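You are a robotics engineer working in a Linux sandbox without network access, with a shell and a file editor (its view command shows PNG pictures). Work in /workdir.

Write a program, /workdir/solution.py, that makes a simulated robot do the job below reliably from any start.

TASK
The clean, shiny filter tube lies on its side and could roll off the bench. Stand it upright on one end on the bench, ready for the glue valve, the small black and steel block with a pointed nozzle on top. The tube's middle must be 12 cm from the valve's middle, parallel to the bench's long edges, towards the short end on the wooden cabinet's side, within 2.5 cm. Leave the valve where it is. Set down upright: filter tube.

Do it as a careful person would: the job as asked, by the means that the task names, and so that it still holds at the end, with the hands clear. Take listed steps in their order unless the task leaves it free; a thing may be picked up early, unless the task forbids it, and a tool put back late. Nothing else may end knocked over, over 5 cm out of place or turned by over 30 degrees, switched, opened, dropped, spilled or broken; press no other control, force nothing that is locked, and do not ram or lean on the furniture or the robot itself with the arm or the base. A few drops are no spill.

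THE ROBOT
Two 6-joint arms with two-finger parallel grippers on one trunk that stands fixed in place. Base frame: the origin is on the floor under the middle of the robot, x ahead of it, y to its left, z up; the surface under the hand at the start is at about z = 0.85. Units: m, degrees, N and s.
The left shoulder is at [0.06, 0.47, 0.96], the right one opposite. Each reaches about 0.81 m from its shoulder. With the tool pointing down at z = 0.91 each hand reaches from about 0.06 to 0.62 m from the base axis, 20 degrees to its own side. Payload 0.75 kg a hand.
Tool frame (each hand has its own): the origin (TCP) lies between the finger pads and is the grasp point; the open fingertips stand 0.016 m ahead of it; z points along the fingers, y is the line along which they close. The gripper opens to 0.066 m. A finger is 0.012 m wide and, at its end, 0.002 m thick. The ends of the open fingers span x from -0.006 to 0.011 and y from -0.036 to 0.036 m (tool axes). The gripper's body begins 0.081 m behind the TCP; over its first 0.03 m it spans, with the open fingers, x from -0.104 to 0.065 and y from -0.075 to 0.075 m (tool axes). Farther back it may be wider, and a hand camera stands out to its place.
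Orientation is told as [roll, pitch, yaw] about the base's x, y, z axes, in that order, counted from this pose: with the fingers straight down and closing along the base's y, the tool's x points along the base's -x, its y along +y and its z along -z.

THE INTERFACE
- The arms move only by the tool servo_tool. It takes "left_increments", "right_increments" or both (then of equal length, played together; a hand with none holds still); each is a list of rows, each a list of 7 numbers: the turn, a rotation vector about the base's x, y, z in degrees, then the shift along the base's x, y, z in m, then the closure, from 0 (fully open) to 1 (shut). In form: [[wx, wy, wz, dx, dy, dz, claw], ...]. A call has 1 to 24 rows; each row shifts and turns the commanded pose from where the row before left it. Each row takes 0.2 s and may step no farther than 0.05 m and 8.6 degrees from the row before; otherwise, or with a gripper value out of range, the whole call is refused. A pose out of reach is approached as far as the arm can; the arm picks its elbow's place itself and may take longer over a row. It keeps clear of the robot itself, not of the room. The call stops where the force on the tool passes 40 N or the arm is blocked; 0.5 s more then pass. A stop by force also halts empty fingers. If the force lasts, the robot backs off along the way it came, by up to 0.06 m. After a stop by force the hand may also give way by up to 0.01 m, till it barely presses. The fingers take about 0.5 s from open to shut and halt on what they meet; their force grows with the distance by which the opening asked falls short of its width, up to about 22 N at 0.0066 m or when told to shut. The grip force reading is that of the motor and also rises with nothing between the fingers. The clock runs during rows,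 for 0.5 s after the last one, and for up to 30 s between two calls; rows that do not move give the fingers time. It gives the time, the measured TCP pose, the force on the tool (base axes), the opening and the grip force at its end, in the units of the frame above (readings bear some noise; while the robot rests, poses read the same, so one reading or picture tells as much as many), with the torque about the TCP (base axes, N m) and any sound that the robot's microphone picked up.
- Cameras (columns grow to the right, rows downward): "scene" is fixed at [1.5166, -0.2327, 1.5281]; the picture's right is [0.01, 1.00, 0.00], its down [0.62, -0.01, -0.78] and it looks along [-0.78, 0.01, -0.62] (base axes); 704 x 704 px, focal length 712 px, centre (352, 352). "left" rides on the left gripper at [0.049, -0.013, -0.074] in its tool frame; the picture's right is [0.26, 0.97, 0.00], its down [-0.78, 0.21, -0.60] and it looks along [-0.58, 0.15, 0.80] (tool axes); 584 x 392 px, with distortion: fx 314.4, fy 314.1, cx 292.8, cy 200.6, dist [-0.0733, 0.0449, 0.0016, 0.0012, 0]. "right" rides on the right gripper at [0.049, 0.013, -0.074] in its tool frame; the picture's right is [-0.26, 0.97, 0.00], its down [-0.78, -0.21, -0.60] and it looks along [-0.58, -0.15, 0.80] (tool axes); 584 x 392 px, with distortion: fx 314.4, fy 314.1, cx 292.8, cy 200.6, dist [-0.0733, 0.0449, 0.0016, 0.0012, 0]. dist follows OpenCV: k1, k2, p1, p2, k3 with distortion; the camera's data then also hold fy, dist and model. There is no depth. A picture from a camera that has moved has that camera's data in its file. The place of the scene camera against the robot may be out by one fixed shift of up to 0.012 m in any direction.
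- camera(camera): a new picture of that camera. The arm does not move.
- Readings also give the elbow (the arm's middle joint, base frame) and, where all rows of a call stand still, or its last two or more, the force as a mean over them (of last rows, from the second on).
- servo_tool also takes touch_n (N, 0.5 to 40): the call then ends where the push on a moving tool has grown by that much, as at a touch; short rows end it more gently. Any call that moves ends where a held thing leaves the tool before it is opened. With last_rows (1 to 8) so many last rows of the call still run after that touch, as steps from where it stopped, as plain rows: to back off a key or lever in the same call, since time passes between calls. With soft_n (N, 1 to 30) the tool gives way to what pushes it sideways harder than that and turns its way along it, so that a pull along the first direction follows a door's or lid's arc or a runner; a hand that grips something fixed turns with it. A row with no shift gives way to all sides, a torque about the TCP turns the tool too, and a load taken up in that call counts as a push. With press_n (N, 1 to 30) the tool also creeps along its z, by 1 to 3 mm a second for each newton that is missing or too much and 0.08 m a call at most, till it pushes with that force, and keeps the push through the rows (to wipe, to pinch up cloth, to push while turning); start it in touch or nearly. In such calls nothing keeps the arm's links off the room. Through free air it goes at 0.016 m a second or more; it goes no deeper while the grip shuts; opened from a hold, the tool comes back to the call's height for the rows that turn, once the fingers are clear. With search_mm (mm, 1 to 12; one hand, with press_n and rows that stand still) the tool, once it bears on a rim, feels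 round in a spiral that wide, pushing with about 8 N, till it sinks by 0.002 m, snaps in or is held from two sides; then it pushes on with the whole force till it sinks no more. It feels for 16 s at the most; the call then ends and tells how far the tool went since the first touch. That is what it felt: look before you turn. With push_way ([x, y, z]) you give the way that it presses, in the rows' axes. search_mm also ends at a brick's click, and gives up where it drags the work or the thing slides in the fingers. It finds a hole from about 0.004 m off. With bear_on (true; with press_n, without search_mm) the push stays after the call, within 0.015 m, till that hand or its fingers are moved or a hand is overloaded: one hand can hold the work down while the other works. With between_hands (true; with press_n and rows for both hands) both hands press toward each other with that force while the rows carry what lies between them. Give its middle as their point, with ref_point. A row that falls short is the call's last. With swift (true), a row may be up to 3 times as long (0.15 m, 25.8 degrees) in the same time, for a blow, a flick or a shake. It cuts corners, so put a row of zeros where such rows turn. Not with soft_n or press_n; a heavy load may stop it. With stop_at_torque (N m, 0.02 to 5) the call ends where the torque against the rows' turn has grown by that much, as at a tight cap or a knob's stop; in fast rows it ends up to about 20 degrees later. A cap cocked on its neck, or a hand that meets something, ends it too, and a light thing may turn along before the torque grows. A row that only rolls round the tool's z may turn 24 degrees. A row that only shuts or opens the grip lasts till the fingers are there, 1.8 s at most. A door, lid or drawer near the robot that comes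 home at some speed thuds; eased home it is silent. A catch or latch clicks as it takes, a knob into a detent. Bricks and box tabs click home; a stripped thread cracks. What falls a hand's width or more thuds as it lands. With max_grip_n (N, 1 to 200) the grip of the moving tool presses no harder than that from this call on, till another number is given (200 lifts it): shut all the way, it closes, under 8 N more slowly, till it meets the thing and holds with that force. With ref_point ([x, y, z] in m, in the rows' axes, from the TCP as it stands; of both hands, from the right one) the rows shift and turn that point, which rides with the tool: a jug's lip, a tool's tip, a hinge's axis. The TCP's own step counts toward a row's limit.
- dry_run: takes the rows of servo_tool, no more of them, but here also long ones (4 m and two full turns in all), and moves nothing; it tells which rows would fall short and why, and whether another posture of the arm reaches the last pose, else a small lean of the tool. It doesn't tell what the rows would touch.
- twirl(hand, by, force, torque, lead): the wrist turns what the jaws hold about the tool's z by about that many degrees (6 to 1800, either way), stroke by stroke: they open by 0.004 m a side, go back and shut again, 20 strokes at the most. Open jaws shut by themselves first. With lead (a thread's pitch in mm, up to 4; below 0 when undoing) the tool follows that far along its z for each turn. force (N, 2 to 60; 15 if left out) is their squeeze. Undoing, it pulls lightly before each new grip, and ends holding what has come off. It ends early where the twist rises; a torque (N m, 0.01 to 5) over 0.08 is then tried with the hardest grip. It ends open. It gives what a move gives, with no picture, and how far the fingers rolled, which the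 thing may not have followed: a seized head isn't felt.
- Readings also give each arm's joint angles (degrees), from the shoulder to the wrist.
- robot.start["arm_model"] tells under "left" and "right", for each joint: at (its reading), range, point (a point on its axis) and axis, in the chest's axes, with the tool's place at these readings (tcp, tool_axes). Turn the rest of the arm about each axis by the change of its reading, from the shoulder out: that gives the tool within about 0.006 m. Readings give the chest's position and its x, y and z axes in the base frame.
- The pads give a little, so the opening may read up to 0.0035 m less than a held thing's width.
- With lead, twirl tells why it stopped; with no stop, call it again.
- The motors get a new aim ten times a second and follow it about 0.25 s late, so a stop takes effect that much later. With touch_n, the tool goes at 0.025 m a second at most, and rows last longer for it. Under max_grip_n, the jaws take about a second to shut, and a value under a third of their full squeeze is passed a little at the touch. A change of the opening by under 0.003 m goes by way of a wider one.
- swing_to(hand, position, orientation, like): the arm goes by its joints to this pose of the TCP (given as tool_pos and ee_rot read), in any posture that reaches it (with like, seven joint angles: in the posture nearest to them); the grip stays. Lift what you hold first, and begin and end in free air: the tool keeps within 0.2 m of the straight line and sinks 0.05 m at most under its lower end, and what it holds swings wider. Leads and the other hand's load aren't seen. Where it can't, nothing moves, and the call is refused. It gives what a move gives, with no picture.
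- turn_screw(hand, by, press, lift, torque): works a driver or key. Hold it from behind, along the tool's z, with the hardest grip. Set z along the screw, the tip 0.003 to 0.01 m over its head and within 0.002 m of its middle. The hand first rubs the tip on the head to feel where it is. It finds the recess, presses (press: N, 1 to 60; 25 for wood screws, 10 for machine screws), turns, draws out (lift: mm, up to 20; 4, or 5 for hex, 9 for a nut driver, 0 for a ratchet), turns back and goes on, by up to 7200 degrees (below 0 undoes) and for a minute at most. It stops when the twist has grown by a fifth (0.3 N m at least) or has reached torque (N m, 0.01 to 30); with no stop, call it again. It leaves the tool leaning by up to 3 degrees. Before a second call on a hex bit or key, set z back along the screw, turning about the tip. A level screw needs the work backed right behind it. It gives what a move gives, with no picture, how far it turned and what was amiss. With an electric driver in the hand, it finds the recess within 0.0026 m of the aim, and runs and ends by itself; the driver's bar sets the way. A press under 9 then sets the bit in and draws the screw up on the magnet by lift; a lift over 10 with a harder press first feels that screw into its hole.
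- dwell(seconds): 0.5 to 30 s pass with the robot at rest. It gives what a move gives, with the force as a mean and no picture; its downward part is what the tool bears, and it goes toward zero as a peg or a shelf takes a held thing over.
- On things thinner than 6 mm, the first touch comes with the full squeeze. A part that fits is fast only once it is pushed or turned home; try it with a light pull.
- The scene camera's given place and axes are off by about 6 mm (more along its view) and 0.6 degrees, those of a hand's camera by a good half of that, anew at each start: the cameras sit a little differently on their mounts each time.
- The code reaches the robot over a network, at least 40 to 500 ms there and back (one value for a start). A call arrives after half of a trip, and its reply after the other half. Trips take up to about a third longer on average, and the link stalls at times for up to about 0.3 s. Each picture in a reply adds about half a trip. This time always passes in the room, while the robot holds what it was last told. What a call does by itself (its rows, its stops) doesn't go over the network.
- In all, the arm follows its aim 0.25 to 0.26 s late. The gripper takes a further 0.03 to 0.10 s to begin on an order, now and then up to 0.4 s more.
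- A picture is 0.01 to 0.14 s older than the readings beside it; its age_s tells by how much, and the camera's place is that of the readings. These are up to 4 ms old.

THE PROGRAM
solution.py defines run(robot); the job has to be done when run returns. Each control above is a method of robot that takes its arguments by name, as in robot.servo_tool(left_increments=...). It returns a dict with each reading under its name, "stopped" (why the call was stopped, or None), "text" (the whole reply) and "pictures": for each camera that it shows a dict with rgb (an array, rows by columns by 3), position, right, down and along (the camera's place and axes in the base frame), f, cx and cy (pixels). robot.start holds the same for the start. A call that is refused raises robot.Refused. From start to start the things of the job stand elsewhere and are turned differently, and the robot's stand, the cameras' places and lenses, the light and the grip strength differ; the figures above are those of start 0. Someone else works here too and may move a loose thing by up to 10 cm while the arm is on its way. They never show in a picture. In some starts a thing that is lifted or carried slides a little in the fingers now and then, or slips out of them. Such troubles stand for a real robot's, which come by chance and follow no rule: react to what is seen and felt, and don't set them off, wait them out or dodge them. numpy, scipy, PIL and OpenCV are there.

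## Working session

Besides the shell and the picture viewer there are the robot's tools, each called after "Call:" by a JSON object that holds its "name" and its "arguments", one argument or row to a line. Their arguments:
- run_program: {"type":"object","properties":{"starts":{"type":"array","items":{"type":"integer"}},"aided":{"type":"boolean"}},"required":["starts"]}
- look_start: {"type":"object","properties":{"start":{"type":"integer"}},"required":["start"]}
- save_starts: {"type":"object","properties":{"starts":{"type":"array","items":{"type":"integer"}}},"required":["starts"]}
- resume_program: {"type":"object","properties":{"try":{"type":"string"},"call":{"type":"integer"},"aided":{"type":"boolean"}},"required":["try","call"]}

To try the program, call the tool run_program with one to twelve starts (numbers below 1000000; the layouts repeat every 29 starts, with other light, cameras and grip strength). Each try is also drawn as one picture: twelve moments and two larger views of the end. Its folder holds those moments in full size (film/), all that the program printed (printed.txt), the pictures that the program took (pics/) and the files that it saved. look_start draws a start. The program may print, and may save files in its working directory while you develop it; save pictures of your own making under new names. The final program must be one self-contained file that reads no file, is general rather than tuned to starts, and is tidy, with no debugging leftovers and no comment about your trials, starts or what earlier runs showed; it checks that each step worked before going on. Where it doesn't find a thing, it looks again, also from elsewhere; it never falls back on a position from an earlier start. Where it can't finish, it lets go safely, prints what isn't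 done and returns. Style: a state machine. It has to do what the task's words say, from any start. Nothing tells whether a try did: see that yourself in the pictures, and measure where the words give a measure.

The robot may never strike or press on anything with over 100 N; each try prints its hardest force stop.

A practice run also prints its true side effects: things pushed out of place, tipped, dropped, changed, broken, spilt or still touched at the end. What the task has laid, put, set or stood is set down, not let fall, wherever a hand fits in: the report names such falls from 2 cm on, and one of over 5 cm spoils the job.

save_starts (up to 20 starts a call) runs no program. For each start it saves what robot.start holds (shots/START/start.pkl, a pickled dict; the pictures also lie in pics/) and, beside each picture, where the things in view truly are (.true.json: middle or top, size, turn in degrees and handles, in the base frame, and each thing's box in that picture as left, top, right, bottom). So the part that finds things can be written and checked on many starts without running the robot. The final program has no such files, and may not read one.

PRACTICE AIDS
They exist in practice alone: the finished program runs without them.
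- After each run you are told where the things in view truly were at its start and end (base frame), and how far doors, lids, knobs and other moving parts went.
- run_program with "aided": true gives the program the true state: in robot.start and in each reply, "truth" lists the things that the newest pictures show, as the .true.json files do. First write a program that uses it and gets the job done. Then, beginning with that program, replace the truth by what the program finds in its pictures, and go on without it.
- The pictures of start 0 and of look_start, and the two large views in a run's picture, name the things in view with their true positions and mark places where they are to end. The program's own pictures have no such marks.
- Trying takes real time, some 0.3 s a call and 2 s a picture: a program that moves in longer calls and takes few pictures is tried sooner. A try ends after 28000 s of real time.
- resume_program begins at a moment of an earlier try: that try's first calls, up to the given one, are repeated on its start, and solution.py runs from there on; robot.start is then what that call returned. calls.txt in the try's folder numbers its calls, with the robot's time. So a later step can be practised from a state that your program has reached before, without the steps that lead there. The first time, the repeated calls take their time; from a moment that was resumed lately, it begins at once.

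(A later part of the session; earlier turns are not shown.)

```bash
cd /workdir && cat src/00_head.py src/10_see.py
```

```text
"""Stand the clean filter tube upright beside the glue valve.

The tube is gripped at a slant, so that about half a turn of the wrist brings it upright.
A hand camera guides the grip and watches the tube in the fingers on its way; the scene camera
checks place and lean before the fingers open. Where the tube cannot be stood at the goal as it
is held, it is first set down where an arm can grip it better.
"""
import contextlib
import enum
import functools
import itertools
from collections import namedtuple

import cv2
import numpy as np
from scipy.spatial.transform import Rotation

BENCH_Z = 0.85
WORK_AREA = ((0.28, 0.76), (-0.45, 0.45))
TUBE_LENGTH, TUBE_RADIUS, BORE_RADIUS = 0.114, 0.0145, 0.0105
VALVE_HEIGHT, VALVE_RADIUS, VALVE_GLINT_HEIGHT = 0.102, 0.03, 0.066
VALVE_BASE_HEIGHT, VALVE_BASE_RADIUS = 0.032, 0.021
CABINET_HEIGHT = 0.37
GOAL_DISTANCE = 0.12

UP = np.array([0.0, 0.0, 1.0])
CIRCLE = np.linspace(0, 2 * np.pi, 16, endpoint=False)
TOOL_DOWN = np.diag([-1.0, 1.0, -1.0])
TOOL_AHEAD = np.array([[0.0, 0.0, 1.0], [0.0, 1.0, 0.0], [-1.0, 0.0, 0.0]])

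Pose = namedtuple("Pose", "point axes")
Tube = namedtuple("Tube", "middle axis")
Post = namedtuple("Post", "place radius height")


# ---------------------------------------------------------------- geometry

def norm(v):
    return np.linalg.norm(v, axis=-1)


def unit(v):
    return v / np.maximum(norm(v), 1e-9)[..., None]


def flat(v):
    return v * np.array([1.0, 1.0, 0.0])


def heading(degrees):
    a = np.radians(degrees)
    return np.stack([np.cos(a), np.sin(a), np.zeros_like(a)], -1)


def bearing(v):
    return np.degrees(np.arctan2(v[1], v[0]))


def angle_between_lines(a, b):
    return np.degrees(np.arccos(np.clip(np.abs(np.sum(a * b, -1)), 0.0, 1.0)))


def turn(axis, degrees):
    c, s = np.cos(np.radians(degrees)), np.sin(np.radians(degrees))
    return np.array({"x": [[1, 0, 0], [0, c, -s], [0, s, c]],
                     "y": [[c, 0, s], [0, 1, 0], [-s, 0, c]],
                     "z": [[c, -s, 0], [s, c, 0], [0, 0, 1]]}[axis])


def rest_height(axis):
    """Height of the tube's middle when its lowest point is on the bench."""
    rise = np.minimum(np.abs(axis[..., 2]), 1.0)
    return BENCH_Z + rise * TUBE_LENGTH / 2 + np.sqrt(1 - rise ** 2) * TUBE_RADIUS


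def resting(place, axis):
    return Tube(flat(place) + UP * rest_height(axis)[..., None], axis)


def is_standing(tube):
    return abs(tube.axis[2]) > 0.7


# ---------------------------------------------------------------- seeing

def blur(image, sigma):
    return cv2.GaussianBlur(image, (0, 0), sigma)


class View:
    """A picture as maps of brightness, redness and speckle, with the camera's geometry."""

    def __init__(self, picture):
        self.position = np.array(picture["position"], float)
        self.axes = np.array([picture[k] for k in ("right", "down", "along")], float)
        self.focal = np.array([picture["f"], picture.get("fy", picture["f"])])
        self.centre = np.array([picture["cx"], picture["cy"]])
        self.dist = picture.get("dist", np.zeros(5))
        rgb = picture["rgb"].astype(np.float32)
        self.size = np.array(rgb.shape[1::-1])

        pixels, inside = self.project(bench_grid(0.02))
        u, v = pixels[inside].astype(int).T if inside.sum() > 20 else np.indices(self.size)[:, ::8, ::8].reshape(2, -1)
        grey = rgb.mean(2)
        lit = grey[v, u] > 0.5 * np.percentile(grey[v, u], 80)
        u, v = u[lit], v[lit]
        light = np.log(blur(grey, 0.6) / np.median(grey[v, u]) + 0.05)
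        red = blur(np.log(rgb[..., 0] + 6) - np.log(rgb[..., 1] + 6), 0.7)
        red -= np.median(red[v, u])
        self.grey = np.uint8(grey)
        self.wood = cv2.morphologyEx(np.uint8((red > 0.13) & (light > -0.7)), cv2.MORPH_OPEN, np.ones((9, 9)))
        red = np.clip(red, -0.1, 0.14) * np.clip((light + 1.2) / 0.4, 0, 1)
        speckle = self._speckle(np.log(np.exp(light) + 0.5))
        speckle = np.clip(np.log(speckle / np.median(speckle[v, u]) + 1e-3), 0.0, 2.2)
        self.maps = np.dstack([light, red, speckle]).astype(np.float32)

    @staticmethod
    def _speckle(image):
        """Contrast in the direction that has least of it: high on holes, low on streaks and edges."""
        gy, gx = np.gradient(image)
        xx, xy, yy = (blur(a, 1.4) for a in (gx * gx, gx * gy, gy * gy))
        return np.sqrt(np.maximum((xx + yy) / 2 - np.hypot((xx - yy) / 2, xy), 1e-10))

    def hide(self, mask):
        """Count these pixels as covered, as the robot's black parts are."""
        self.maps[mask > 0] = (-2.0, 0.0, 0.0)

    def level_blacks(self):
        """Take the contrast out of black parts, so that no spot on the gripper passes for the tube's bore."""
        self.maps[..., 0] = np.maximum(self.maps[..., 0], -1.3)

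    def hide_valve(self, valve):
        shape = Cylinders(valve[None] + UP * 0.04, UP[None], 0.08, VALVE_BASE_RADIUS, self.position)
        pixels, seen = self.project(shape.outline(2, 8)[0])
        if seen.any():
            self.hide(cv2.fillConvexPoly(np.zeros_like(self.wood), np.int32(pixels), 1))

    def to_bench(self, pixels):
        """Where the rays through pixels of an undistorted picture meet the bench's plane."""
        rays = np.append((pixels - self.centre) / self.focal, np.ones((len(pixels), 1)), 1) @ self.axes
        return self.position + rays * (BENCH_Z - self.position[2]) / np.minimum(rays[:, 2:], -1e-3)

    def project(self, points):
        """Pixels of points, and whether they fall in the picture."""
        local = (points - self.position) @ self.axes.T
        xy = local[..., :2] / np.maximum(local[..., 2:], 1e-3)
        r2 = np.minimum(np.sum(xy * xy, -1, keepdims=True), 2.0)
        pixels = xy * (1 + self.dist[0] * r2 + self.dist[1] * r2 * r2) * self.focal + self.centre
        return pixels, self.contains(pixels) & (local[..., 2] > 0.01)

    def contains(self, pixels):
        return np.all((pixels >= 2) & (pixels < self.size - 2), -1)

    def sample(self, pixels):
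        """Brightness, redness and speckle at an array of pixels."""
        grid = np.clip(pixels, -9, 9999).astype(np.float32).reshape(len(pixels), -1, 2)
        values = cv2.remap(self.maps, grid, None, cv2.INTER_LINEAR, borderMode=cv2.BORDER_REPLICATE)
        return np.moveaxis(values.reshape(pixels.shape[:-1] + (3,)), -1, 0)

    def across(self, outline, reach):
        """The maps just inside and just outside closed outlines, and which points are in the picture."""
        pixels, seen = self.project(outline)
        along = unit(np.roll(pixels, -1, 1) - np.roll(pixels, 1, 1))
        outward = np.stack([along[..., 1], -along[..., 0]], -1)
        outward *= np.sign(np.sum(outward * (pixels - pixels.mean(1, keepdims=True)), (1, 2)))[:, None, None]
        width = np.maximum(reach * self.focal[0] / norm(outline - self.position), 2.0)[..., None]
        inner, outer = (sum(self.sample(pixels + side * k * width * outward) for k in (0.35, 1.0)) / 2
                        for side in (-1, 1))
        return inner, outer, seen


def bench_grid(step, area=WORK_AREA):
    x, y = np.meshgrid(*(np.arange(low, high, step) for low, high in area))
    return np.stack([x.ravel(), y.ravel(), np.full(x.size, BENCH_Z)], -1)


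class Cylinders:
    """A batch of equal cylinders as seen from an eye."""

    def __init__(self, middle, axis, length, radius, eye):
        height = np.sum((eye - middle) * axis, -1, keepdims=True)
        aside = eye - middle - height * axis
        self.middle, self.radius, self.half = middle, radius, length / 2
        self.axis = axis * np.where(height < 0, -1, 1)
        self.facing = (np.abs(height[:, 0]) - self.half) / norm(eye - middle - self.half * self.axis)
        self.front = unit(aside)
        self.side = np.cross(self.axis, self.front)
        self.tangent = np.arccos(np.minimum(radius / np.maximum(norm(aside), 1e-6), 0.9))[:, None]

    def points(self, along, angle, radius):
        """Points `along` half lengths towards the eye's end and `angle` round from the eye's side."""
        along, angle = np.broadcast_arrays(np.atleast_2d(along), np.atleast_2d(angle))
        return (self.middle[:, None] + (along * self.half)[..., None] * self.axis[:, None]
                + radius * (np.cos(angle)[..., None] * self.front[:, None]
                            + np.sin(angle)[..., None] * self.side[:, None]))

    def outline(self, per_side, per_end):
        """The silhouette: one side, the near end, the other side, the far end."""
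        line, arc = np.linspace(-0.9, 0.9, per_side), (np.arange(per_end) + 0.5) / per_end
        t = self.tangent
        near = np.where(self.facing[:, None] > 0, t + arc * 2 * (np.pi - t), t - arc * 2 * t)
        parts = ((line, t), (1.0, near), (-line, -t), (-1.0, arc * 2 * t - t))
        return np.concatenate([self.points(along, angle, self.radius) for along, angle in parts], 1)


def bore_score(view, shape, reach):
    """How well the tubes' near ends match a dark bore in a bright rim; 0 where they are out of the picture."""
    inner, outer, seen = view.across(shape.points(1.0, CIRCLE, BORE_RADIUS), min(reach ** 1.7, 0.3) * TUBE_RADIUS)
    return np.where(seen, np.tanh((outer[0] - inner[0]) / 1.2) - 0.3, 0.0).mean(1)


def tube_score(view, middle, axis, reach):
    """How well tubes at these poses explain the picture, from about 0 to 1."""
    shape = Cylinders(middle, axis, TUBE_LENGTH, TUBE_RADIUS, view.position)
    inner, outer, seen = view.across(shape.outline(10, 6), reach * TUBE_RADIUS)
    edge = 0.55 * np.tanh((inner[1] - outer[1]) / 0.05) + 0.45 * np.tanh(inner[2] - outer[2])
    edge = np.where(seen & (outer[0] > -1.2), edge, 0.15).mean(1)

    pixels, seen = view.project(shape.points(np.tile(np.linspace(-0.8, 0.7, 7), 2),
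                                             np.repeat([-0.4, 0.4], 7) * shape.tangent, TUBE_RADIUS))
    light, _, speckle = view.sample(pixels)
    skin = np.where(seen & (light > -1.0), np.tanh(speckle - 0.6), 0.0).mean(1)
    return 0.7 * edge + 0.3 * skin + 0.5 * np.clip(shape.facing * 1.5, 0, 1) * bore_score(view, shape, reach)


def end_on_score(view, middle, axis, reach):
    """The same for tubes that point at the camera, so that the far opening shows through the near one."""
    shape = Cylinders(middle, axis, TUBE_LENGTH, TUBE_RADIUS, view.position)
    rim = shape.points(-1.0, CIRCLE, BORE_RADIUS)
    rays = view.position - rim
    entry = rim + rays * TUBE_LENGTH / np.maximum(np.sum(rays * shape.axis[:, None], -1, keepdims=True), 1e-3)
    shows = norm(entry - shape.points(1.0, 0.0, 0.0)) < 0.85 * BORE_RADIUS
    inner, outer, _ = view.across(rim, reach * BORE_RADIUS)
    ring = np.maximum(inner[0], view.sample(view.project(rim)[0])[0])
    opening = np.where(shows, np.tanh((ring - outer[0]) / 0.5) - 0.3, 0.0).mean(1)
    return 0.8 * bore_score(view, shape, reach) + 0.4 * opening + 0.2


def valve_score(view, place, axis, reach):
    """How well valves at these places explain the picture: a lone black block under a lighter one."""
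    shape = Cylinders(flat(place) + UP * (BENCH_Z + VALVE_BASE_HEIGHT / 2), axis,
                      VALVE_BASE_HEIGHT, VALVE_BASE_RADIUS, view.position)
    inner, outer, seen = view.across(shape.outline(5, 8), reach * VALVE_BASE_RADIUS * 0.7)
    edge = np.where(seen, np.tanh(outer[0] - inner[0]), 0.0)
    edge = np.delete(edge, np.s_[5:13], 1).mean(1)

    def darkness(points):
        pixels, seen = view.project(points)
        return np.where(seen, np.clip(-view.sample(pixels)[0] / 0.6 - 0.9, 0, 1), 0.3)

    base = darkness(shape.points(np.repeat([-0.5, 0.4], 4), np.tile([-0.9, -0.5, 0.5, 0.9], 2), 0.017)).mean(1)
    top = darkness(shape.points(np.array([3.5, 4.5, 5.5]), 0.0, 0.0)).mean(1)
    beside = darkness(shape.points(0.0, np.linspace(-2.3, 2.3, 24), 0.06))
    beside = np.sort(beside, 1)[:, -4:].mean(1)
    pixels, _ = view.project(shape.points(np.array([2.8, 3.2, 3.6]), 0.0, 0.0))
    glint = np.tanh(view.sample(pixels)[2]).mean(1)
    return 0.5 * edge + 0.55 * base + 0.25 * glint - 0.3 * top - 0.25 * beside - 0.2


def refine(score, places, axes, spread, wobble, rounds=12):
    """Climb from the best pairs of places and axes by random steps that narrow round by round.

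    A place is x, y and the height of the thing's lowest point; `spread` and `wobble` say
    how far place and axis are varied in each direction.
    """
    random = np.random.default_rng(0)
    place, axis = np.repeat(places, len(axes), 0), np.tile(axes, (len(places), 1))
    for stage in range(rounds):
        reach = max(0.75 * 0.82 ** stage, 0.2)
        values = np.concatenate([score(place[i:i + 3000], axis[i:i + 3000], reach)
                                 for i in range(0, len(place), 3000)])
        best = np.argsort(-values)[:max(40 - 6 * stage, 8)]
        if stage == rounds - 1:
            return place[best[0]], axis[best[0]], float(values[best[0]])
        parents = np.concatenate([best, random.choice(best, 500)])
        scale = 0.75 ** stage * (np.arange(len(parents)) >= len(best))[:, None]
        place = place[parents] + random.normal(size=(len(parents), 3)) * scale * spread
        axis = unit(axis[parents] + random.normal(size=(len(parents), 3)) * scale * wobble)


def speckled_places(view, height):
    """The places of the work area that look most speckled at a height over the bench."""
    places = bench_grid(0.007)
    pixels, seen = view.project(places + UP * height)
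    u, v = pixels[seen].astype(int).T
    return places[seen][np.argsort(-blur(view.maps[..., 2], 3.0)[v, u])[:1200]]


def find_tube(view, valve):
    """Search the work area for the tube, standing or lying. Gives the tube and its score."""
    def score(place, axis, reach):
        on_valve = valve is not None and norm(flat(place - valve.place)) < valve.radius + TUBE_RADIUS
        return tube_score(view, resting(place, axis).middle, axis, reach) - on_valve

    def search(axes, wobble):
        places = speckled_places(view, rest_height(axes[0]) - BENCH_Z)
        if not len(places):
            return None, 0.0
        place, axis, value = refine(score, places, axes, (0.004, 0.004, 0), wobble)
        return resting(place, axis), value

    view.hide(view.wood)
    standing = search(UP[None], 0)
    if valve is not None:
        view.hide_valve(valve.place)
    lying = search(heading(np.arange(0, 180, 15.0)), (0.1, 0.1, 0))
    return max(standing, lying, key=lambda found: found[1])


def centre_on_collar(view, place):
    """Correct a valve's place by the middle of the glints on and round its steel collar."""
    point = place + UP * VALVE_GLINT_HEIGHT
    steps = np.linspace(-0.025, 0.025, 26)
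    patch = steps[:, None, None] * view.axes[1] + steps[:, None] * view.axes[0]
    for _ in range(6):
        light = np.exp(view.sample(view.project(point + patch)[0])[0])
        glints = np.hypot(*np.gradient(light)) * (cv2.erode(light, np.ones((5, 5))) > 0.35)
        weights = glints * np.exp(-(norm(patch) / 0.014) ** 2) + 1e-9
        point = point + np.tensordot(weights, patch) / weights.sum()
    ray = point - view.position
    change = flat(point - place + ray * (BENCH_Z + VALVE_GLINT_HEIGHT - point[2]) / ray[2])
    return place + change if norm(change) < 0.015 else place


def find_valve(view):
    """Search the work area for the valve. Gives its place on the bench and its score."""
    places = bench_grid(0.007)
    places = places[view.project(places)[1]]
    if not len(places):
        return None, 0.0
    place, _, value = refine(functools.partial(valve_score, view), places, UP[None], (0.004, 0.004, 0), 0, rounds=9)
    return centre_on_collar(view, place), value


def around(point, radius, step):
    """Places on the bench within a radius of a point."""
    places = bench_grid(step, [(c - radius, c + radius) for c in point[:2]])
    return places[norm(flat(places - point)) <= radius]


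def fit_near_hand(view, guess, radius):
    """Fit a resting tube near a guess in a hand camera, whose own height and lean are uncertain."""
    def middle(place, axis):
        return resting(place, axis).middle + UP * (place[..., 2:] - BENCH_Z)

    def score(place, axis, reach):
        lean = angle_between_lines(axis, UP) - (0 if is_standing(guess) else 90)
        doubt = 0.03 * ((place[:, 2] - BENCH_Z) / 0.025) ** 2 + 0.03 * (lean / 7) ** 2
        return tube_score(view, middle(place, axis), axis, reach) - doubt

    axes = UP[None] if is_standing(guess) else heading(bearing(guess.axis) + np.arange(0, 180, 15.0))
    places = around(guess.middle, radius, 0.008)
    places = np.concatenate([places + UP * rise for rise in (-0.012, 0, 0.012)])
    place, axis, value = refine(score, places, axes, 0.005, 0.08, rounds=16)
    return Tube(middle(place, axis), axis), value


def fit_in_fingers(view, pose, expected):
    """Fit the held tube in its own hand's camera. It passes between the pads; gives it in the tool's frame."""
    def score(top, axis, reach):
        middle = top + axis * TUBE_LENGTH / 2
        doubt = (0.03 * (norm(np.cross(middle - 0.01 * UP, axis)) / 0.01) ** 2 + 0.05 * (axis[:, 1] / 0.05) ** 2
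                 + (norm(middle) / 0.085) ** 8 + 0.04 * np.tanh((angle_between_lines(axis, expected.axis) / 12) ** 2))
        middle, axis = pose.point + middle @ pose.axes.T, axis @ pose.axes.T
        side_on = np.clip(norm(np.cross(view.position - middle, axis)) / TUBE_RADIUS - 1.2, 0, 1)
        return (side_on * tube_score(view, middle, axis, reach)
                + (1 - side_on) * end_on_score(view, middle, axis, reach) - doubt)

    axes = np.array([turn("y", -slant)[:, 2] for slant in range(-60, 120, 6)])
    tops = np.array([(x, 0, z) for x in np.arange(-0.05, 0.07, 0.005) for z in np.arange(-0.06, 0.02, 0.005)])
    top, axis, value = refine(score, tops, axes, (0.003, 0.0015, 0.003), (0.1, 0.03, 0.1), rounds=14)
    return Tube((top + axis * TUBE_LENGTH / 2) * (1, 0, 1), unit(axis * (1, 0, 1))), value


def fit_on_foot(view, expected):
    """Fit a tube that stands about as expected, with its bright rim up. The axes point to the foot."""
    def score(place, axis, reach):
        middle = resting(place, axis).middle
        rim = Cylinders(middle, axis, TUBE_LENGTH, TUBE_RADIUS, view.position).points(
            1.0, CIRCLE, (BORE_RADIUS + TUBE_RADIUS) / 2)
        shine = np.tanh(view.sample(view.project(rim)[0])[0]).mean(1)
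        doubt = (0.02 * (angle_between_lines(axis, expected.axis) / 12) ** 2
                 + (norm(flat(place - expected.middle)) / 0.1) ** 4)
        return tube_score(view, middle, axis, reach) + 0.15 * shine - doubt

    axes = unit(expected.axis + np.array([[x, y, 0] for x in (-0.15, 0, 0.15) for y in (-0.15, 0, 0.15)]))
    view.hide(view.wood)
    view.level_blacks()
    places = around(expected.middle, 0.06, 0.005)
    place, axis, value = refine(score, places, axes, (0.004, 0.004, 0), (0.1, 0.1, 0), rounds=14)
    return resting(place, axis), value


def find_cabinet(view):
    """The wooden cabinet's footprint: the places over which a whole upright line looks like wood."""
    places = bench_grid(0.01, ((0.4, 1.3), (-1.0, 1.0)))
    pixels, seen = view.project(places[:, None] + UP * np.linspace(0.01, CABINET_HEIGHT - 0.01, 8)[:, None])
    wood = cv2.morphologyEx(view.wood, cv2.MORPH_CLOSE, np.ones((15, 15)))
    count, labels, stats, _ = cv2.connectedComponentsWithStats(wood)
    if count < 2:
        return None
    rows, columns = np.nonzero(labels == 1 + np.argmax(stats[1:, cv2.CC_STAT_AREA]))
    wood = cv2.fillConvexPoly(np.zeros_like(wood), cv2.convexHull(np.int32(np.c_[columns, rows])), 1)
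    u, v = np.moveaxis(np.where(seen[..., None], pixels, 0).astype(int), -1, 0)
    footprint = places[np.all((wood[v, u] > 0) | ~seen, 1) & seen[:, -1] & (seen.sum(1) >= 4)]
    return footprint if len(footprint) > 20 else None


def find_long_edge(view):
    """The direction of the bench's long edges, which run across the robot's front.

    The bench's edges and those of the furniture on it are all along or square to it.
    """
    lines = cv2.createLineSegmentDetector().detect(view.grey)[0].reshape(-1, 2, 2)
    lines = lines[norm(lines[:, 1] - lines[:, 0]) > 40]
    weights = norm(lines[:, 1] - lines[:, 0]) ** 2
    spans = view.to_bench(lines[:, 1]) - view.to_bench(lines[:, 0])
    turns = np.arange(-30, 30, 0.2)
    misses = (bearing(spans.T) - turns[:, None] + 45) % 90 - 45
    return heading(90 + turns[np.argmax(np.exp(-(misses / 1.5) ** 2) @ weights)])
```

```bash
cd /workdir && cat src/40_job.py
```

```text
# ---------------------------------------------------------------- the job

TUBE_SURE, TUBE_LIKELY, HOLD_LIKELY, VALVE_SURE = 0.5, 0.4, 0.33, 0.63
AIM_TOLERANCE, DONE_TOLERANCE, LEAN_TOLERANCE = 0.009, 0.015, 5.0
MAX_APPROACHES, MAX_MISHAPS, MAX_CORRECTIONS = 40, 24, 5
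POSES_PER_LEG = 12
LOOKOUTS = (FAR_LOOK, 2 * FAR_LOOK + (0, 0.03, 0), 2 * FAR_LOOK - (0, 0.03, 0))

State = enum.Enum("State", "SURVEY SEARCH PLAN APPROACH ALIGN GRIP CARRY SET_DOWN INSPECT RELEASE "
                           "RECOVER GIVE_UP END")


def same_tube(a, b, distance, degrees):
    return norm(flat(a.middle - b.middle)) < distance and angle_between_lines(a.axis, b.axis) < degrees


def valve_in(views):
    """The valve that one of the views shows clearly, as placed by the first view that agrees; or None."""
    sightings = [find_valve(view) for view in views]
    best, score = max(sightings, key=lambda sighting: sighting[1])
    if score < VALVE_SURE:
        return None
    place = next(place for place, _ in sightings if place is not None and norm(place - best) < 0.06)
    return Post(place, VALVE_RADIUS, VALVE_HEIGHT)


class Job:
    """The state machine: each state is the method of its name and returns the next state.

    Places are kept in the frame of the arms' readings; `shift` brings the scene camera into it.
    """

    def __init__(self, robot):
        self.robot = robot
        self.arms = [Arm(robot, name) for name in ("left", "right")]
        self.shift = np.zeros(3)
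        self.eye = self.valve = self.cabinet = self.long_edge = self.tube = self.way = self.last_hold = None
        self.approaches = self.blind_looks = self.mishaps = self.corrections = 0
        self.empty_places = []
        self.trouble = ""

    def run(self):
        state = State.SURVEY
        while state is not State.END:
            try:
                state = getattr(self, state.name.lower())()
            except (Mishap, self.robot.Refused) as mishap:
                print(f"Setback: {mishap}.")
                self.trouble = str(mishap)
                self.mishaps += 1
                state = State.RECOVER if self.mishaps < MAX_MISHAPS else State.GIVE_UP

    # What is known of the bench

    def look_at_scene(self):
        view = View(self.robot.camera(camera="scene")["pictures"]["scene"])
        view.position += self.shift
        self.eye = view.position
        if self.long_edge is None:
            self.long_edge = find_long_edge(view)
        if self.cabinet is None:
            self.cabinet = find_cabinet(view)
        place, score = find_valve(view)
        if score > VALVE_SURE and (self.valve is None or norm(place - self.valve.place) < 0.15):
            self.valve = Post(place, VALVE_RADIUS, VALVE_HEIGHT)
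        return view

    def look_for_tube(self):
        view = self.look_at_scene()
        return find_tube(view, self.valve)

    def calibrate(self, by_arm, by_scene):
        """Move the scene camera's frame so that it sees a place where the arm has it."""
        change = flat(by_arm - by_scene)
        if norm(self.shift + change) < 0.11:
            self.shift += change
            self.valve = self.valve._replace(place=self.valve.place + change)

    def goal(self):
        side = np.sign((self.cabinet.mean(0) - self.valve.place) @ self.long_edge)
        return resting(self.valve.place + side * GOAL_DISTANCE * self.long_edge, UP)

    def miss(self, tube):
        return norm(flat(tube.middle - self.goal().middle))

    def planner(self):
        return Planner(self.arms, self.valve, self.goal(), self.cabinet, self.eye)

    def posts(self):
        """What an empty hand has to keep clear of."""
        posts = [] if self.valve is None else [self.valve]
        if self.tube is not None and is_standing(self.tube):
            posts.append(Post(self.tube.middle, 0.02, TUBE_LENGTH))
        return posts

    # Moves that several states share

    def park(self, arms):
        for arm in arms:
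            if not arm.is_home:
                arm.travel(arm.home, self.posts())

    def let_go(self, arm):
        """Open the fingers, by halves so that the tube can settle, and draw the hand off it."""
        if arm.closure > 0:
            arm.set_fingers(0.45)
            arm.set_fingers(0.0)
        if arm.pose.point[2] < BENCH_Z + 0.15:
            start = arm.pose
            arm.move(shifted(start, 0.025 * UP), or_above=True)
            clear = shifted(backed_off(start, FAR_LOOK), 0.015 * UP)
            arm.move(arm.linkage.within_reach(clear), 0.012, or_above=True)

    def look_by_hand(self, radius):
        """The tube as the working hand's camera sees it, or None."""
        tube, score = fit_near_hand(self.way.arm.look(), self.tube, radius)
        if score < TUBE_LIKELY:
            return None
        return Tube(tube.middle, UP if is_standing(tube) else unit(flat(tube.axis)))

    def check_hold(self):
        """The held tube in the tool's frame, as the hand's camera sees it. A slide is noted and reported."""
        arm, before = self.way.arm, self.last_hold
        hold, score = fit_in_fingers(arm.look(), arm.pose, before)
        if score < HOLD_LIKELY:
            return self.way.hold
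        if angle_between_lines(hold.axis, before.axis) > 10 or norm(hold.middle - before.middle) > 0.02:
            self.last_hold = hold
            self.way = self.way._replace(hold=hold)
            raise Mishap("the tube slid in the fingers")
        return hold

    def look_at_foot(self, hold):
        """The held, standing tube as the scene camera sees it, or None. A steep hand hides its top."""
        if np.degrees(np.arcsin(-hold.axis[0])) < 35:
            return None
        expected = carried(self.way.arm.pose, hold)
        tube, score = fit_on_foot(self.look_at_scene(), expected)
        return tube if score > TUBE_LIKELY and angle_between_lines(tube.axis, expected.axis) < 13 else None

    def aim_at(self, tube):
        """Keep the planned grip, but on the tube as last seen."""
        self.tube = tube
        self.way = self.way._replace(tube=Tube(tube.middle, tube.axis * np.sign(tube.axis @ self.way.tube.axis)))

    # States

    def survey(self):
        """Find tube, valve and cabinet in the scene camera, and see whether the job is done."""
        tube, score = self.look_for_tube()
        if score < TUBE_SURE or self.valve is None or self.cabinet is None:
            return State.SEARCH
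        self.tube = tube
        if not is_standing(tube) or self.miss(tube) > DONE_TOLERANCE:
            return State.PLAN
        if not all(arm.is_home for arm in self.arms):
            self.park(self.arms)
            return State.SURVEY
        print(f"Done: the filter tube stands {self.miss(tube) * 1000:.0f} mm from its place beside the valve.")
        return State.END

    def search(self):
        """Clear the scene camera's sight; if that does not help, look over the bench with the hands."""
        if not all(arm.is_home for arm in self.arms):
            self.park(self.arms)
            return State.SURVEY
        views = [self.look_at_scene()]
        for arm in self.arms:
            for aside in (0.5, 0.15):
                place = [0.31 + 0.03 * (self.mishaps % 3), aside * arm.linkage.shoulder[1], BENCH_Z + 0.2]
                arm.travel(Pose(np.array(place), turn("y", -22) @ TOOL_DOWN), self.posts())
                views.append(arm.look())
            self.park([arm])
        if self.valve is None:
            self.valve = valve_in(views)
        sightings = [find_tube(view, self.valve) for view in views]
        sightings[1:] = sorted(sightings[1:], key=lambda sighting: -sighting[1])
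        tubes = [tube for tube, score in sightings if score > TUBE_LIKELY
                 and all(norm(tube.middle - place) > 0.04 for place in self.empty_places)]
        missing = [name for name, thing in (("filter tube", tubes or None), ("glue valve", self.valve),
                                            ("cabinet", self.cabinet)) if thing is None]
        if missing:
            raise Mishap("not found: " + ", ".join(missing))
        self.tube = tubes[0]
        return State.PLAN

    def plan(self):
        """Choose the arm and its grip, and move the other arm out of the way."""
        self.approaches += 1
        if self.approaches > MAX_APPROACHES:
            self.trouble = "the tube could not be gripped and placed in many attempts"
            return State.GIVE_UP
        way = self.planner().grip(self.tube)
        if way.cost == np.inf:
            raise Mishap("the tube or its place is out of reach")
        self.way = way
        self.park(arm for arm in self.arms if arm is not way.arm)
        return State.APPROACH

    def approach(self):
        """Look at the tube from a hand's length off, and match the two cameras on it.

        A finger may hide the tube, so a look that fails is followed by looks from farther off and aside.
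        """
        arm, lookout_number = self.way.arm, self.blind_looks % len(LOOKOUTS)
        self.blind_looks += 1
        lookout = backed_off(hand_pose(self.way), LOOKOUTS[lookout_number])
        arm.travel(lookout, self.posts())
        arm.move(lookout)
        tube = self.look_by_hand(0.13)
        if tube is None:
            self.empty_places.append(self.tube.middle)
            return State.SURVEY
        self.blind_looks, self.empty_places = 0, []
        in_scene, score = self.look_for_tube()
        if score > TUBE_SURE and same_tube(tube, in_scene, 0.09, 12):
            self.calibrate(tube.middle, in_scene.middle)
        as_planned = lookout_number == 0 and same_tube(tube, self.tube, 0.02, 8)
        self.aim_at(tube)
        return State.ALIGN if as_planned else State.PLAN

    def align(self):
        """Come close and look again; go on only if the tube has kept still."""
        arm = self.way.arm
        arm.move(backed_off(hand_pose(self.way), NEAR_LOOK))
        tube = self.look_by_hand(0.05)
        if tube is not None and same_tube(tube, self.tube, 0.016, 7):
            self.aim_at(tube)
            return State.GRIP
        arm.move(backed_off(hand_pose(self.way), FAR_LOOK))
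        self.tube = tube or self.tube
        return State.PLAN

    def grip(self):
        """Bring the fingers round the tube, down to the bench if it lies, and shut them.

        A tilted hand narrows its fingers first, so that the lower one lets it sink far enough.
        """
        arm, pose = self.way.arm, hand_pose(self.way)
        if is_standing(self.tube):
            arm.move(pose, 0.004)
        else:
            arm.move(shifted(pose, 0.018 * UP), 0.004)
            if angle_between_lines(self.way.approach, UP) > 5:
                arm.set_fingers(0.35)
            arm.touch_down(0.045)
        arm.set_fingers(1.0)
        self.last_hold, self.corrections = self.way.hold, 0
        return State.CARRY

    def carry(self):
        """Take the tube, low over the bench, to just above where it is to be left, and watch it on the way."""
        arm, hold = self.way.arm, self.way.hold
        way = self.planner().destination(arm, hold, carried(arm.pose, hold).middle)
        if way.cost == np.inf:
            arm.touch_down(0.2)
            return State.RELEASE
        self.way = way
        above = shifted(hand_pose(way), 0.022 * UP)
        path = arm.path_to(above, [self.valve], hold)
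        arm.move(path[0], 0.005, or_above=True)
        for first in range(1, len(path), POSES_PER_LEG):
            self.check_hold()
            arm.follow(path[first:first + POSES_PER_LEG])
        arm.move(above, 0.004, or_above=True)
        self.check_hold()
        return State.SET_DOWN

    def set_down(self):
        """Lower the tube till the bench bears it."""
        arm = self.way.arm
        arm.touch_down(arm.pose.point[2] - hand_pose(self.way).point[2] + 0.05)
        self.tube = self.way.tube
        return State.INSPECT if is_standing(self.tube) else State.RELEASE

    def inspect(self):
        """Check place and lean of the tube while it is still held; set it down anew if they are off."""
        is_relay = self.miss(self.way.tube) > DONE_TOLERANCE
        pose, hold = self.way.arm.pose, self.check_hold()
        by_hand, by_scene = carried(pose, hold), self.look_at_foot(hold)
        axis, miss = by_hand.axis, 0.0
        if by_scene is not None:
            axis = unit(by_hand.axis + by_scene.axis)
            miss = self.miss(resting(by_scene.middle + axis * TUBE_LENGTH / 2, UP))
        placed = is_relay or miss < (1.0 + 0.2 * self.corrections) * AIM_TOLERANCE
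        if placed and angle_between_lines(axis, UP) < LEAN_TOLERANCE or self.corrections == MAX_CORRECTIONS:
            return State.RELEASE
        self.corrections += 1
        self.way = self.way._replace(hold=Tube(hold.middle, pose.axes.T @ axis))
        if by_scene is not None:
            self.calibrate(by_hand.middle, by_scene.middle)
        return State.CARRY

    def release(self):
        """Let go and clear the bench for a look at the result."""
        self.let_go(self.way.arm)
        self.park(self.arms)
        return State.SURVEY

    def recover(self):
        """After a mishap, go on with a tube that is still held; else start afresh."""
        if any(arm.holds_tube for arm in self.arms):
            return State.CARRY
        for arm in self.arms:
            self.let_go(arm)
        return State.SURVEY

    def give_up(self):
        """Put down what is held, draw the hands back and say what is left undone."""
        for arm in self.arms:
            if arm.holds_tube:
                with contextlib.suppress(Mishap, self.robot.Refused):
                    arm.touch_down(0.2)
            with contextlib.suppress(Mishap, self.robot.Refused):
                self.let_go(arm)
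                self.park([arm])
        print(f"Not done: the filter tube is not known to stand at its place beside the valve ({self.trouble}).")
        return State.END


def run(robot):
    Job(robot).run()
```

View /workdir/runs/030_start1038/film.png

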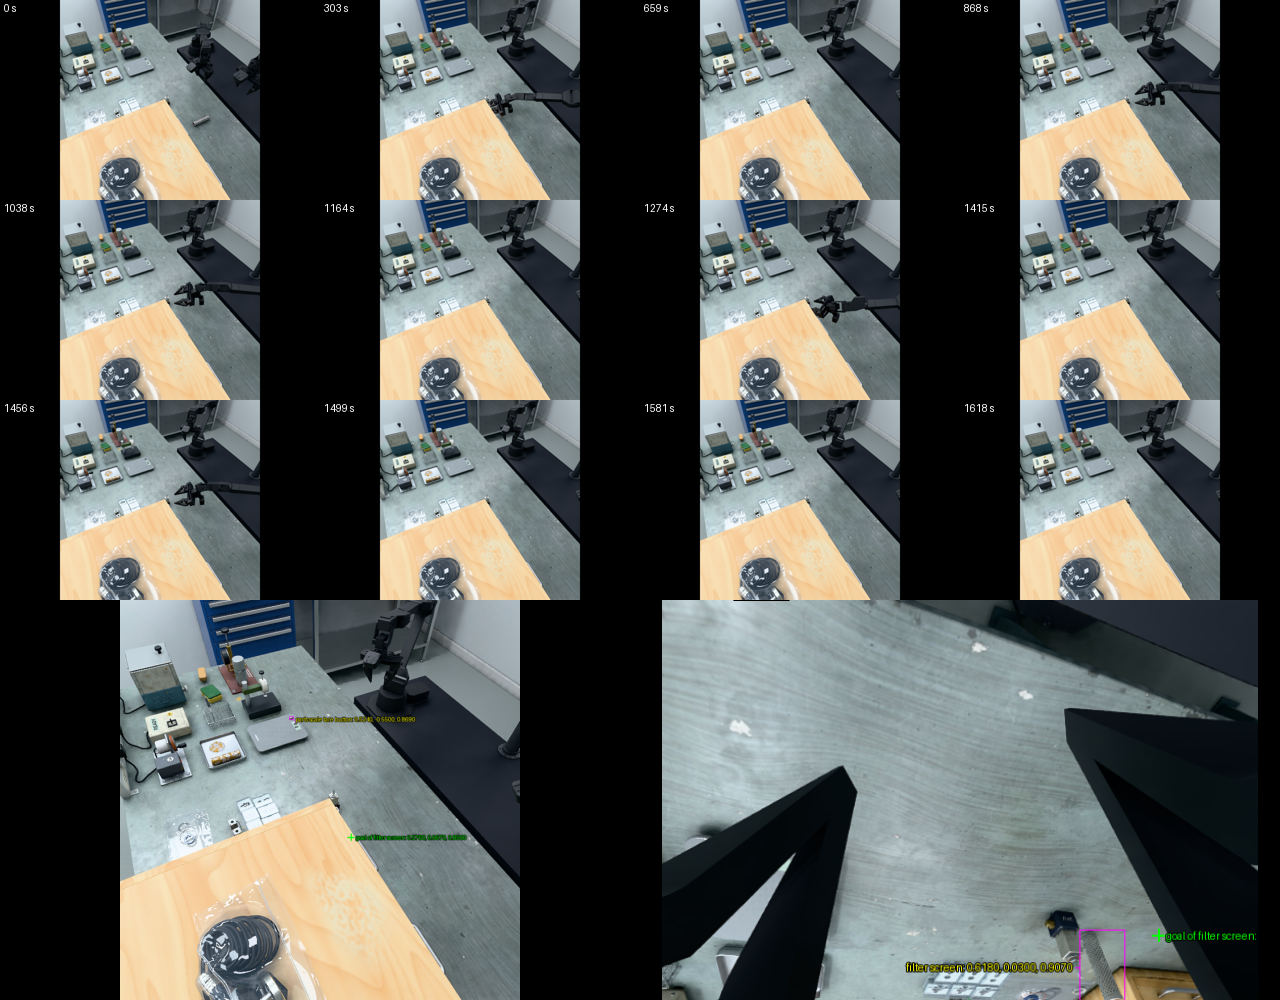

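```bash
cd /workdir && cat src/20_arm.py src/30_plan.py; ls runs/030_start1038/pics | head -80
```

```text
# ---------------------------------------------------------------- moving

class Mishap(Exception):
    """A step did not work out."""


WRIST_REACH, EASY_REACH = 0.596, 0.58
HAND_POINTS = np.array([(x, side * y, z) for side in (-1, 1) for x, y, z in (
    (0.003, 0.036, 0.016), (0.0, 0.045, -0.04), (0.065, 0.03, -0.07), (0.035, 0.075, -0.081),
    (-0.035, 0.075, -0.081), (-0.035, 0.075, -0.111), (-0.035, 0.025, -0.081), (-0.07, 0.035, -0.081),
    (-0.104, 0.035, -0.081), (-0.115, 0.035, -0.14), (0.04, 0.04, -0.15), (-0.04, 0.04, -0.2))])


def body_points(pose, hold=None):
    """Points on the outside of the hand, and under the tube that it holds."""
    points = pose.point + HAND_POINTS @ pose.axes.T
    if hold is None:
        return points
    tube = carried(pose, hold)
    spine = tube.middle + np.linspace(-0.5, 0.5, 4)[:, None] * TUBE_LENGTH * tube.axis
    return np.concatenate([points, spine - UP * TUBE_RADIUS * norm(flat(tube.axis))])


def carried(pose, hold):
    """Where a held tube is; `hold` is the tube in the tool's frame."""
    return Tube(pose.point + pose.axes @ hold.middle, pose.axes @ hold.axis)


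def shifted(pose, shift):
    return Pose(pose.point + shift, pose.axes)


def backed_off(pose, offset):
    return shifted(pose, pose.axes @ offset)


def lifts_along(poses, posts, hold):
    """How far each pose of a path must be raised to clear the bench and the posts, with gentle ramps."""
    points = np.array([body_points(pose, hold) for pose in poses])
    floor = np.full(points.shape[:2], BENCH_Z + (0.055 if hold is None else 0.025))
    for post in posts:
        beside = np.maximum(norm(flat(points - post.place)) - post.radius - 0.025, 0)
        floor = np.maximum(floor, BENCH_Z + post.height + 0.03 - 5 * beside)
    needed = np.max(floor - points[..., 2], 1)
    apart = np.abs(np.arange(len(poses)) - np.arange(len(poses))[:, None])
    return np.maximum(np.max(needed - 0.008 * apart, 1), 0)


def spin_between(start, end):
    return Rotation.from_matrix(end.axes @ start.axes.T).as_rotvec(degrees=True)


class Linkage:
    """The kinematics of one arm. Its angles are swing, lean, dip, twist, bend and roll."""

    def __init__(self, model, chest):
        points = np.array(model["point"])
        self.shoulder = points[1] + chest
        self.upper, self.fore, self.hand = norm(np.diff([*points[1::2], model["tcp"]], axis=0))

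    def pose_at(self, angles):
        swing, lean, dip, twist, bend, roll = angles
        plane = turn("z", swing)
        forearm = plane @ turn("y", dip)
        wrist = self.shoulder + plane @ turn("y", lean)[:, 2] * self.upper + forearm[:, 0] * self.fore
        axes = forearm @ turn("x", twist) @ turn("y", bend) @ turn("x", roll) @ TOOL_AHEAD
        return Pose(wrist + axes[:, 2] * self.hand, axes)

    def to_wrist(self, pose):
        return pose.point - pose.axes[:, 2] * self.hand - self.shoulder

    def within_reach(self, pose):
        """The pose, drawn level towards the shoulder if near full stretch, where friction reads as a push."""
        wrist = self.to_wrist(pose)
        excess = norm(flat(wrist)) - np.sqrt(EASY_REACH ** 2 - wrist[2] ** 2)
        return shifted(pose, -max(excess, 0) * unit(flat(wrist)))

    def angles_for(self, pose):
        wrist = self.to_wrist(pose)
        reach = norm(wrist)
        swing, rise = bearing(wrist), np.degrees(np.arcsin(wrist[2] / reach))
        at_shoulder, at_wrist = (np.degrees(np.arccos(min((a * a + reach ** 2 - b * b) / (2 * a * reach), 1)))
                                 for a, b in ((self.upper, self.fore), (self.fore, self.upper)))
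        dip = at_wrist - rise
        hand = (turn("z", swing) @ turn("y", dip)).T @ pose.axes @ TOOL_AHEAD.T
        return np.array([swing, 90 - rise - at_shoulder, dip, bearing((-hand[2, 0], hand[1, 0])),
                         np.degrees(np.arccos(np.clip(hand[0, 0], -1, 1))), bearing((hand[0, 2], hand[0, 1]))])

    def strain(self, poses):
        """How near a short stretch of poses comes to the arm's limits: 0 at ease, infinite beyond them."""
        reach = max(norm(self.to_wrist(pose)) for pose in poses)
        if reach > WRIST_REACH:
            return np.inf
        angles = np.array([self.angles_for(pose) for pose in poses])
        bend, roll = angles[:, 4], np.abs(angles[:, [3, 5]]).max()
        if bend.min() < 17 or bend.max() > 118 or roll > 168 or np.ptp(angles, axis=0).max() > 50:
            return np.inf
        return np.sum(np.maximum([(reach - 0.55) / 0.03, (32 - bend.min()) / 11, (roll - 150) / 18], 0) ** 2)


class Arm:
    """One arm of the robot. Every move is counted from the pose that was last measured."""

    def __init__(self, robot, name):
        self.robot, self.name = robot, name
        self.reading = robot.start
        self.linkage = Linkage(robot.start["arm_model"][name], robot.start["chest position"])
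        self.closure = 0.0
        inward = -np.sign(self.linkage.shoulder[1])
        self.home = Pose(self.linkage.shoulder + 0.2 * heading(30 * inward) + 0.11 * UP,
                         turn("z", 30 * inward) @ TOOL_DOWN)

    def read(self, key):
        return np.array(self.reading[f"{self.name}_{key}"])

    @property
    def pose(self):
        axes = Rotation.from_euler("xyz", self.read("ee_rot"), degrees=True).as_matrix() @ TOOL_DOWN
        return Pose(self.read("tool_pos"), axes)

    @property
    def holds_tube(self):
        return self.closure == 1.0 and abs(self.read("gripper_width") - 2 * TUBE_RADIUS) < 0.007

    @property
    def is_home(self):
        return norm(self.pose.point - self.home.point) < 0.04

    def look(self):
        return View(self.robot.camera(camera=self.name)["pictures"][self.name])

    def send(self, steps):
        """Run steps of (turn, shift)."""
        rows = [[*map(float, spin), *map(float, shift), self.closure] for spin, shift in steps]
        for first in range(0, len(rows), 24):
            self.reading = self.robot.servo_tool(**{f"{self.name}_increments": rows[first:first + 24]})
            if self.reading["stopped"]:
                raise Mishap(f"the {self.name} arm was stopped: {self.reading['stopped']}")
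            if self.closure == 1.0 and not self.holds_tube:
                raise Mishap("the tube is not in the fingers")

    def nudge(self, shift):
        self.send([(np.zeros(3), shift)])

    def set_fingers(self, closure):
        self.closure = closure
        self.send([(np.zeros(3), np.zeros(3))] * 2)

    def follow(self, poses):
        steps = []
        for start, end in zip([self.pose] + poses, poses):
            spin, shift = spin_between(start, end), end.point - start.point
            count = int(max(norm(spin) / 7.5, norm(shift) / 0.03)) + 1
            steps += [(spin / count, shift / count)] * count
        self.send(steps)

    def move(self, target, tolerance=0.008, or_above=False):
        """Go straight to a pose, and make up for what the soft joints fall short."""
        def aim():
            return shifted(target, UP * max(self.pose.point[2] - target.point[2], 0)) if or_above else target

        def is_there(distance, degrees):
            miss = norm((aim().point - self.pose.point) * (1, 1, 0.5))
            return miss < distance and norm(spin_between(self.pose, target)) < degrees

        for _ in range(4):
            if is_there(tolerance, 2.5):
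                return
            self.follow([aim()])
        if not is_there(0.02, 8):
            raise Mishap(f"the {self.name} arm did not reach its aim")

    def path_to(self, target, posts, hold=None):
        """Poses that lead to a target joint by joint, raised where the bench or a post would be too near."""
        start, end = (self.linkage.angles_for(pose) for pose in (self.pose, target))
        count = int(np.abs(end - start).max() / 5) + 2
        poses = [self.linkage.pose_at(angles) for angles in np.linspace(start, end, count)]
        for _ in range(2):
            poses = [self.linkage.within_reach(shifted(pose, UP * lift))
                     for pose, lift in zip(poses, lifts_along(poses, posts, hold))]
        return poses + [target]

    def travel(self, target, posts):
        """Take the empty hand to a pose."""
        path = self.path_to(target, posts)
        self.move(path[0], 0.005, or_above=True)
        self.follow(path[1:])
        self.move(target, 0.012, or_above=True)

    def touch_down(self, farthest):
        """Sink in small steps till the bench bears the hand or its load, then take the push off again.

        Friction stalls the joints too, so a stall counts only once the hand has been sinking freely
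        and the force has grown beyond what it was then.
        """
        step, friction, wound = 0.004, None, 0.0
        heights = [self.pose.point[2]] * 3
        while heights[0] - heights[-1] < farthest and wound < 0.07:
            self.nudge(-UP * step)
            heights.append(self.pose.point[2])
            force = self.read("wrist_force")[2]
            wound = max(wound + step - (heights[-2] - heights[-1]), 0.0)
            if friction is None and heights[-3] - heights[-1] > 1.6 * step:
                friction = max(force, 5.0)
            stalled = friction is not None and heights[-4] - heights[-1] < 0.7 * step
            if force > (friction or 6.0) + (3.3 if stalled else 7.0):
                self.nudge(UP * min(wound + 0.003, 0.018))
                return
        raise Mishap("the bench was not felt")


# ---------------------------------------------------------------- planning

FAR_LOOK, NEAR_LOOK = np.array([0.025, 0.0, -0.095]), np.array([0.01, 0.0, -0.053])
GRIP_DEPTH, GRIP_OFFSET, END_OFFSET = 0.005, 0.018, 0.038
STANDING_SLANTS, STEEP_SLANTS, SIDE_TILTS = (45, 52, 60), (70, 80, 90), (0, 14, -14, 26, -26)
RELAY_AREA, RELAY_COST = ((0.39, 0.52), (-0.09, 0.1)), 3.0

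Way = namedtuple("Way", "cost arm hold tube approach")
NO_WAY = Way(np.inf, None, None, None, None)


def cheapest(ways):
    return min(ways, key=lambda way: way.cost, default=NO_WAY)


def slanted_hold(slant, offset=GRIP_OFFSET):
    """The tube in the tool's frame, gripped above its middle; its axis points to its foot."""
    axis = turn("y", -slant)[:, 2]
    return Tube(GRIP_DEPTH * UP + offset * axis, axis)


def hand_pose(way):
    """The hand's pose when it holds the tube of a way, coming at it along the way's approach."""
    def frame(axis, approach):
        across = unit(np.cross(axis, approach))
        return np.column_stack([axis, across, np.cross(across, axis)])

    axes = frame(way.tube.axis, way.approach) @ frame(way.hold.axis, UP).T
    return Pose(way.tube.middle - axes @ way.hold.middle, axes)


class Planner:
    """Chooses arm, grip and place by a cost of strain, nearness to things and blocked sight."""

    def __init__(self, arms, valve, goal, cabinet, eye):
        self.arms, self.valve, self.goal, self.eye = arms, valve, goal, eye
        self.cabinet = cabinet.min(0), cabinet.max(0)
        self.angles = {arm: arm.linkage.angles_for(arm.pose) for arm in arms}
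        self.standing = [self.best_way(arm, slanted_hold(slant), goal)
                         for arm in arms for slant in STANDING_SLANTS]

    def cost(self, way):
        pose = hand_pose(way)
        poses = (pose, backed_off(pose, FAR_LOOK))
        strain = way.arm.linkage.strain(poses)
        if strain == np.inf:
            return strain
        hand = body_points(pose)
        points = np.concatenate([body_points(poses[1]), body_points(pose, way.hold)])
        gaps = np.hypot(np.maximum(norm(flat(points - self.valve.place)) - self.valve.radius, 0),
                        np.maximum(points[:, 2] - BENCH_Z - self.valve.height, 0))
        headroom = hand[np.abs(HAND_POINTS[:, 2]) > 0.05, 2].min() - BENCH_Z
        if gaps[:2 * len(hand)].min() < 0.008 or headroom < 0.012:
            return np.inf
        to_cabinet = norm(flat(points - np.clip(points, *self.cabinet))).min()
        nearness = [(0.06 - gaps.min()) / 0.022, (0.045 - headroom) / 0.025, (0.04 - to_cabinet) / 0.03]
        travel = np.abs(way.arm.linkage.angles_for(pose) - self.angles[way.arm]).max()
        return (strain + np.sum(np.maximum(nearness, 0) ** 2) + 3.0 * self.hidden_share(way.tube, hand)
                + 0.002 * travel)

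    def hidden_share(self, tube, hand):
        """How much of the tube and the valve the hand's body hides from the scene camera."""
        sights = np.array([*(tube.middle + tube.axis * k * TUBE_LENGTH for k in (-0.4, 0, 0.2, 0.45)),
                           self.valve.place + UP * 0.02])
        offsets = hand[np.abs(HAND_POINTS[:, 2]) > 0.05] - sights[:, None]
        rays = unit(self.eye - sights)[:, None]
        beside = norm(offsets - np.maximum(np.sum(offsets * rays, -1, keepdims=True), 0) * rays).min(1)
        return np.mean(np.clip((0.04 - beside) / 0.02, 0, 1))

    def best_way(self, arm, hold, tube, tilt=0):
        """The best way for an arm to have a resting tube in a given hold, to take it or to leave it."""
        if is_standing(tube):
            outward = bearing(tube.middle - arm.linkage.shoulder)
            widest = 70 if hold.axis[2] < 0.8 else 180
            ways = [Way(0, arm, hold, Tube(tube.middle, -UP), heading(outward + aside))
                    for aside in range(-widest, widest + 1, 10)]
        else:
            axis = unit(flat(tube.axis))
            approach = Rotation.from_rotvec(tilt * axis, degrees=True).apply(-UP)
            ways = [Way(0, arm, hold, Tube(tube.middle, end * axis), approach) for end in (1, -1)]
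        return cheapest(way._replace(cost=self.cost(way)) for way in ways)

    def direct_grip(self, tube):
        """The best grip from which the same arm can stand the tube at the goal."""
        grips = ((self.best_way(end.arm, end.hold, tube), end) for end in self.standing if end.cost < np.inf)
        return cheapest(grip._replace(cost=grip.cost + end.cost) for grip, end in grips)

    def relay_places(self):
        """Good places to lay, or else stand, the tube on its way, with the cost of going on from there."""
        tubes = [resting(place, axis) for place in bench_grid(0.03, RELAY_AREA)
                 for axis in (*heading(np.arange(-75, 91, 15.0)), UP)]
        places = [(RELAY_COST * (1 + is_standing(tube)) + self.direct_grip(tube).cost, tube) for tube in tubes]
        return sorted((place for place in places if place[0] < np.inf), key=lambda place: place[0])

    def destination(self, arm, hold, start):
        """Where to take a held tube from `start`: upright to the goal, else to a relay place."""
        best = self.best_way(arm, hold, self.goal)
        for onward, tube in self.relay_places if best.cost > RELAY_COST else ():
            if onward >= best.cost:
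                break
            way = self.best_way(arm, hold, tube)
            best = cheapest([best, way._replace(cost=way.cost + onward + 2 * norm(flat(tube.middle - start)))])
        return best

    def grip(self, tube):
        """The best way to pick the tube up, counting what has to follow.

        Grips near its end, or tilted to its side, are less firm and are kept for tubes that are hard to reach.
        """
        best = self.direct_grip(tube)
        for tilt, offset, arm, slant in itertools.product(SIDE_TILTS, (GRIP_OFFSET, END_OFFSET), self.arms,
                                                          STANDING_SLANTS + STEEP_SLANTS):
            grip = self.best_way(arm, slanted_hold(slant, offset), tube, tilt)
            cost = grip.cost + 0.01 * abs(slant - 52) + 0.35 * abs(tilt) + 4.0 * (offset == END_OFFSET)
            if cost + RELAY_COST < best.cost:
                onward = self.destination(arm, grip.hold, tube.middle)
                best = cheapest([best, grip._replace(cost=cost + onward.cost)])
        return best
000_left.json
000_left.png
000_right.json
000_right.png
000_scene.json
000_scene.png
001_scene.json
001_scene.png
007_scene.json
007_scene.png
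008_scene.json
008_scene.png
010_left.json
010_left.png
013_left.json
013_left.png
017_right.json
017_right.png
019_right.json
019_right.png
024_left.json
024_left.png
025_scene.json
025_scene.png
027_left.json
027_left.png
028_scene.json
028_scene.png
032_left.json
032_left.png
033_scene.json
033_scene.png
035_left.json
035_left.png
036_scene.json
036_scene.png
038_left.json
038_left.png
049_left.json
049_left.png
052_left.json
052_left.png
054_left.json
054_left.png
074_left.json
074_left.png
075_scene.json
075_scene.png
086_scene.json
086_scene.png
087_scene.json
087_scene.png
089_left.json
089_left.png
092_left.json
092_left.png
096_right.json
096_right.png
098_right.json
098_right.png
1000_scene.json
1000_scene.png
1001_scene.json
1001_scene.png
1003_left.json
1003_left.png
1005_left.json
1005_left.png
1008_right.json
1008_right.png
1010_right.json
1010_right.png
1014_left.json
1014_left.png
1015_scene.json
1015_scene.png
1020_left.json
1020_left.png
1021_scene.json
1021_scene.png
```

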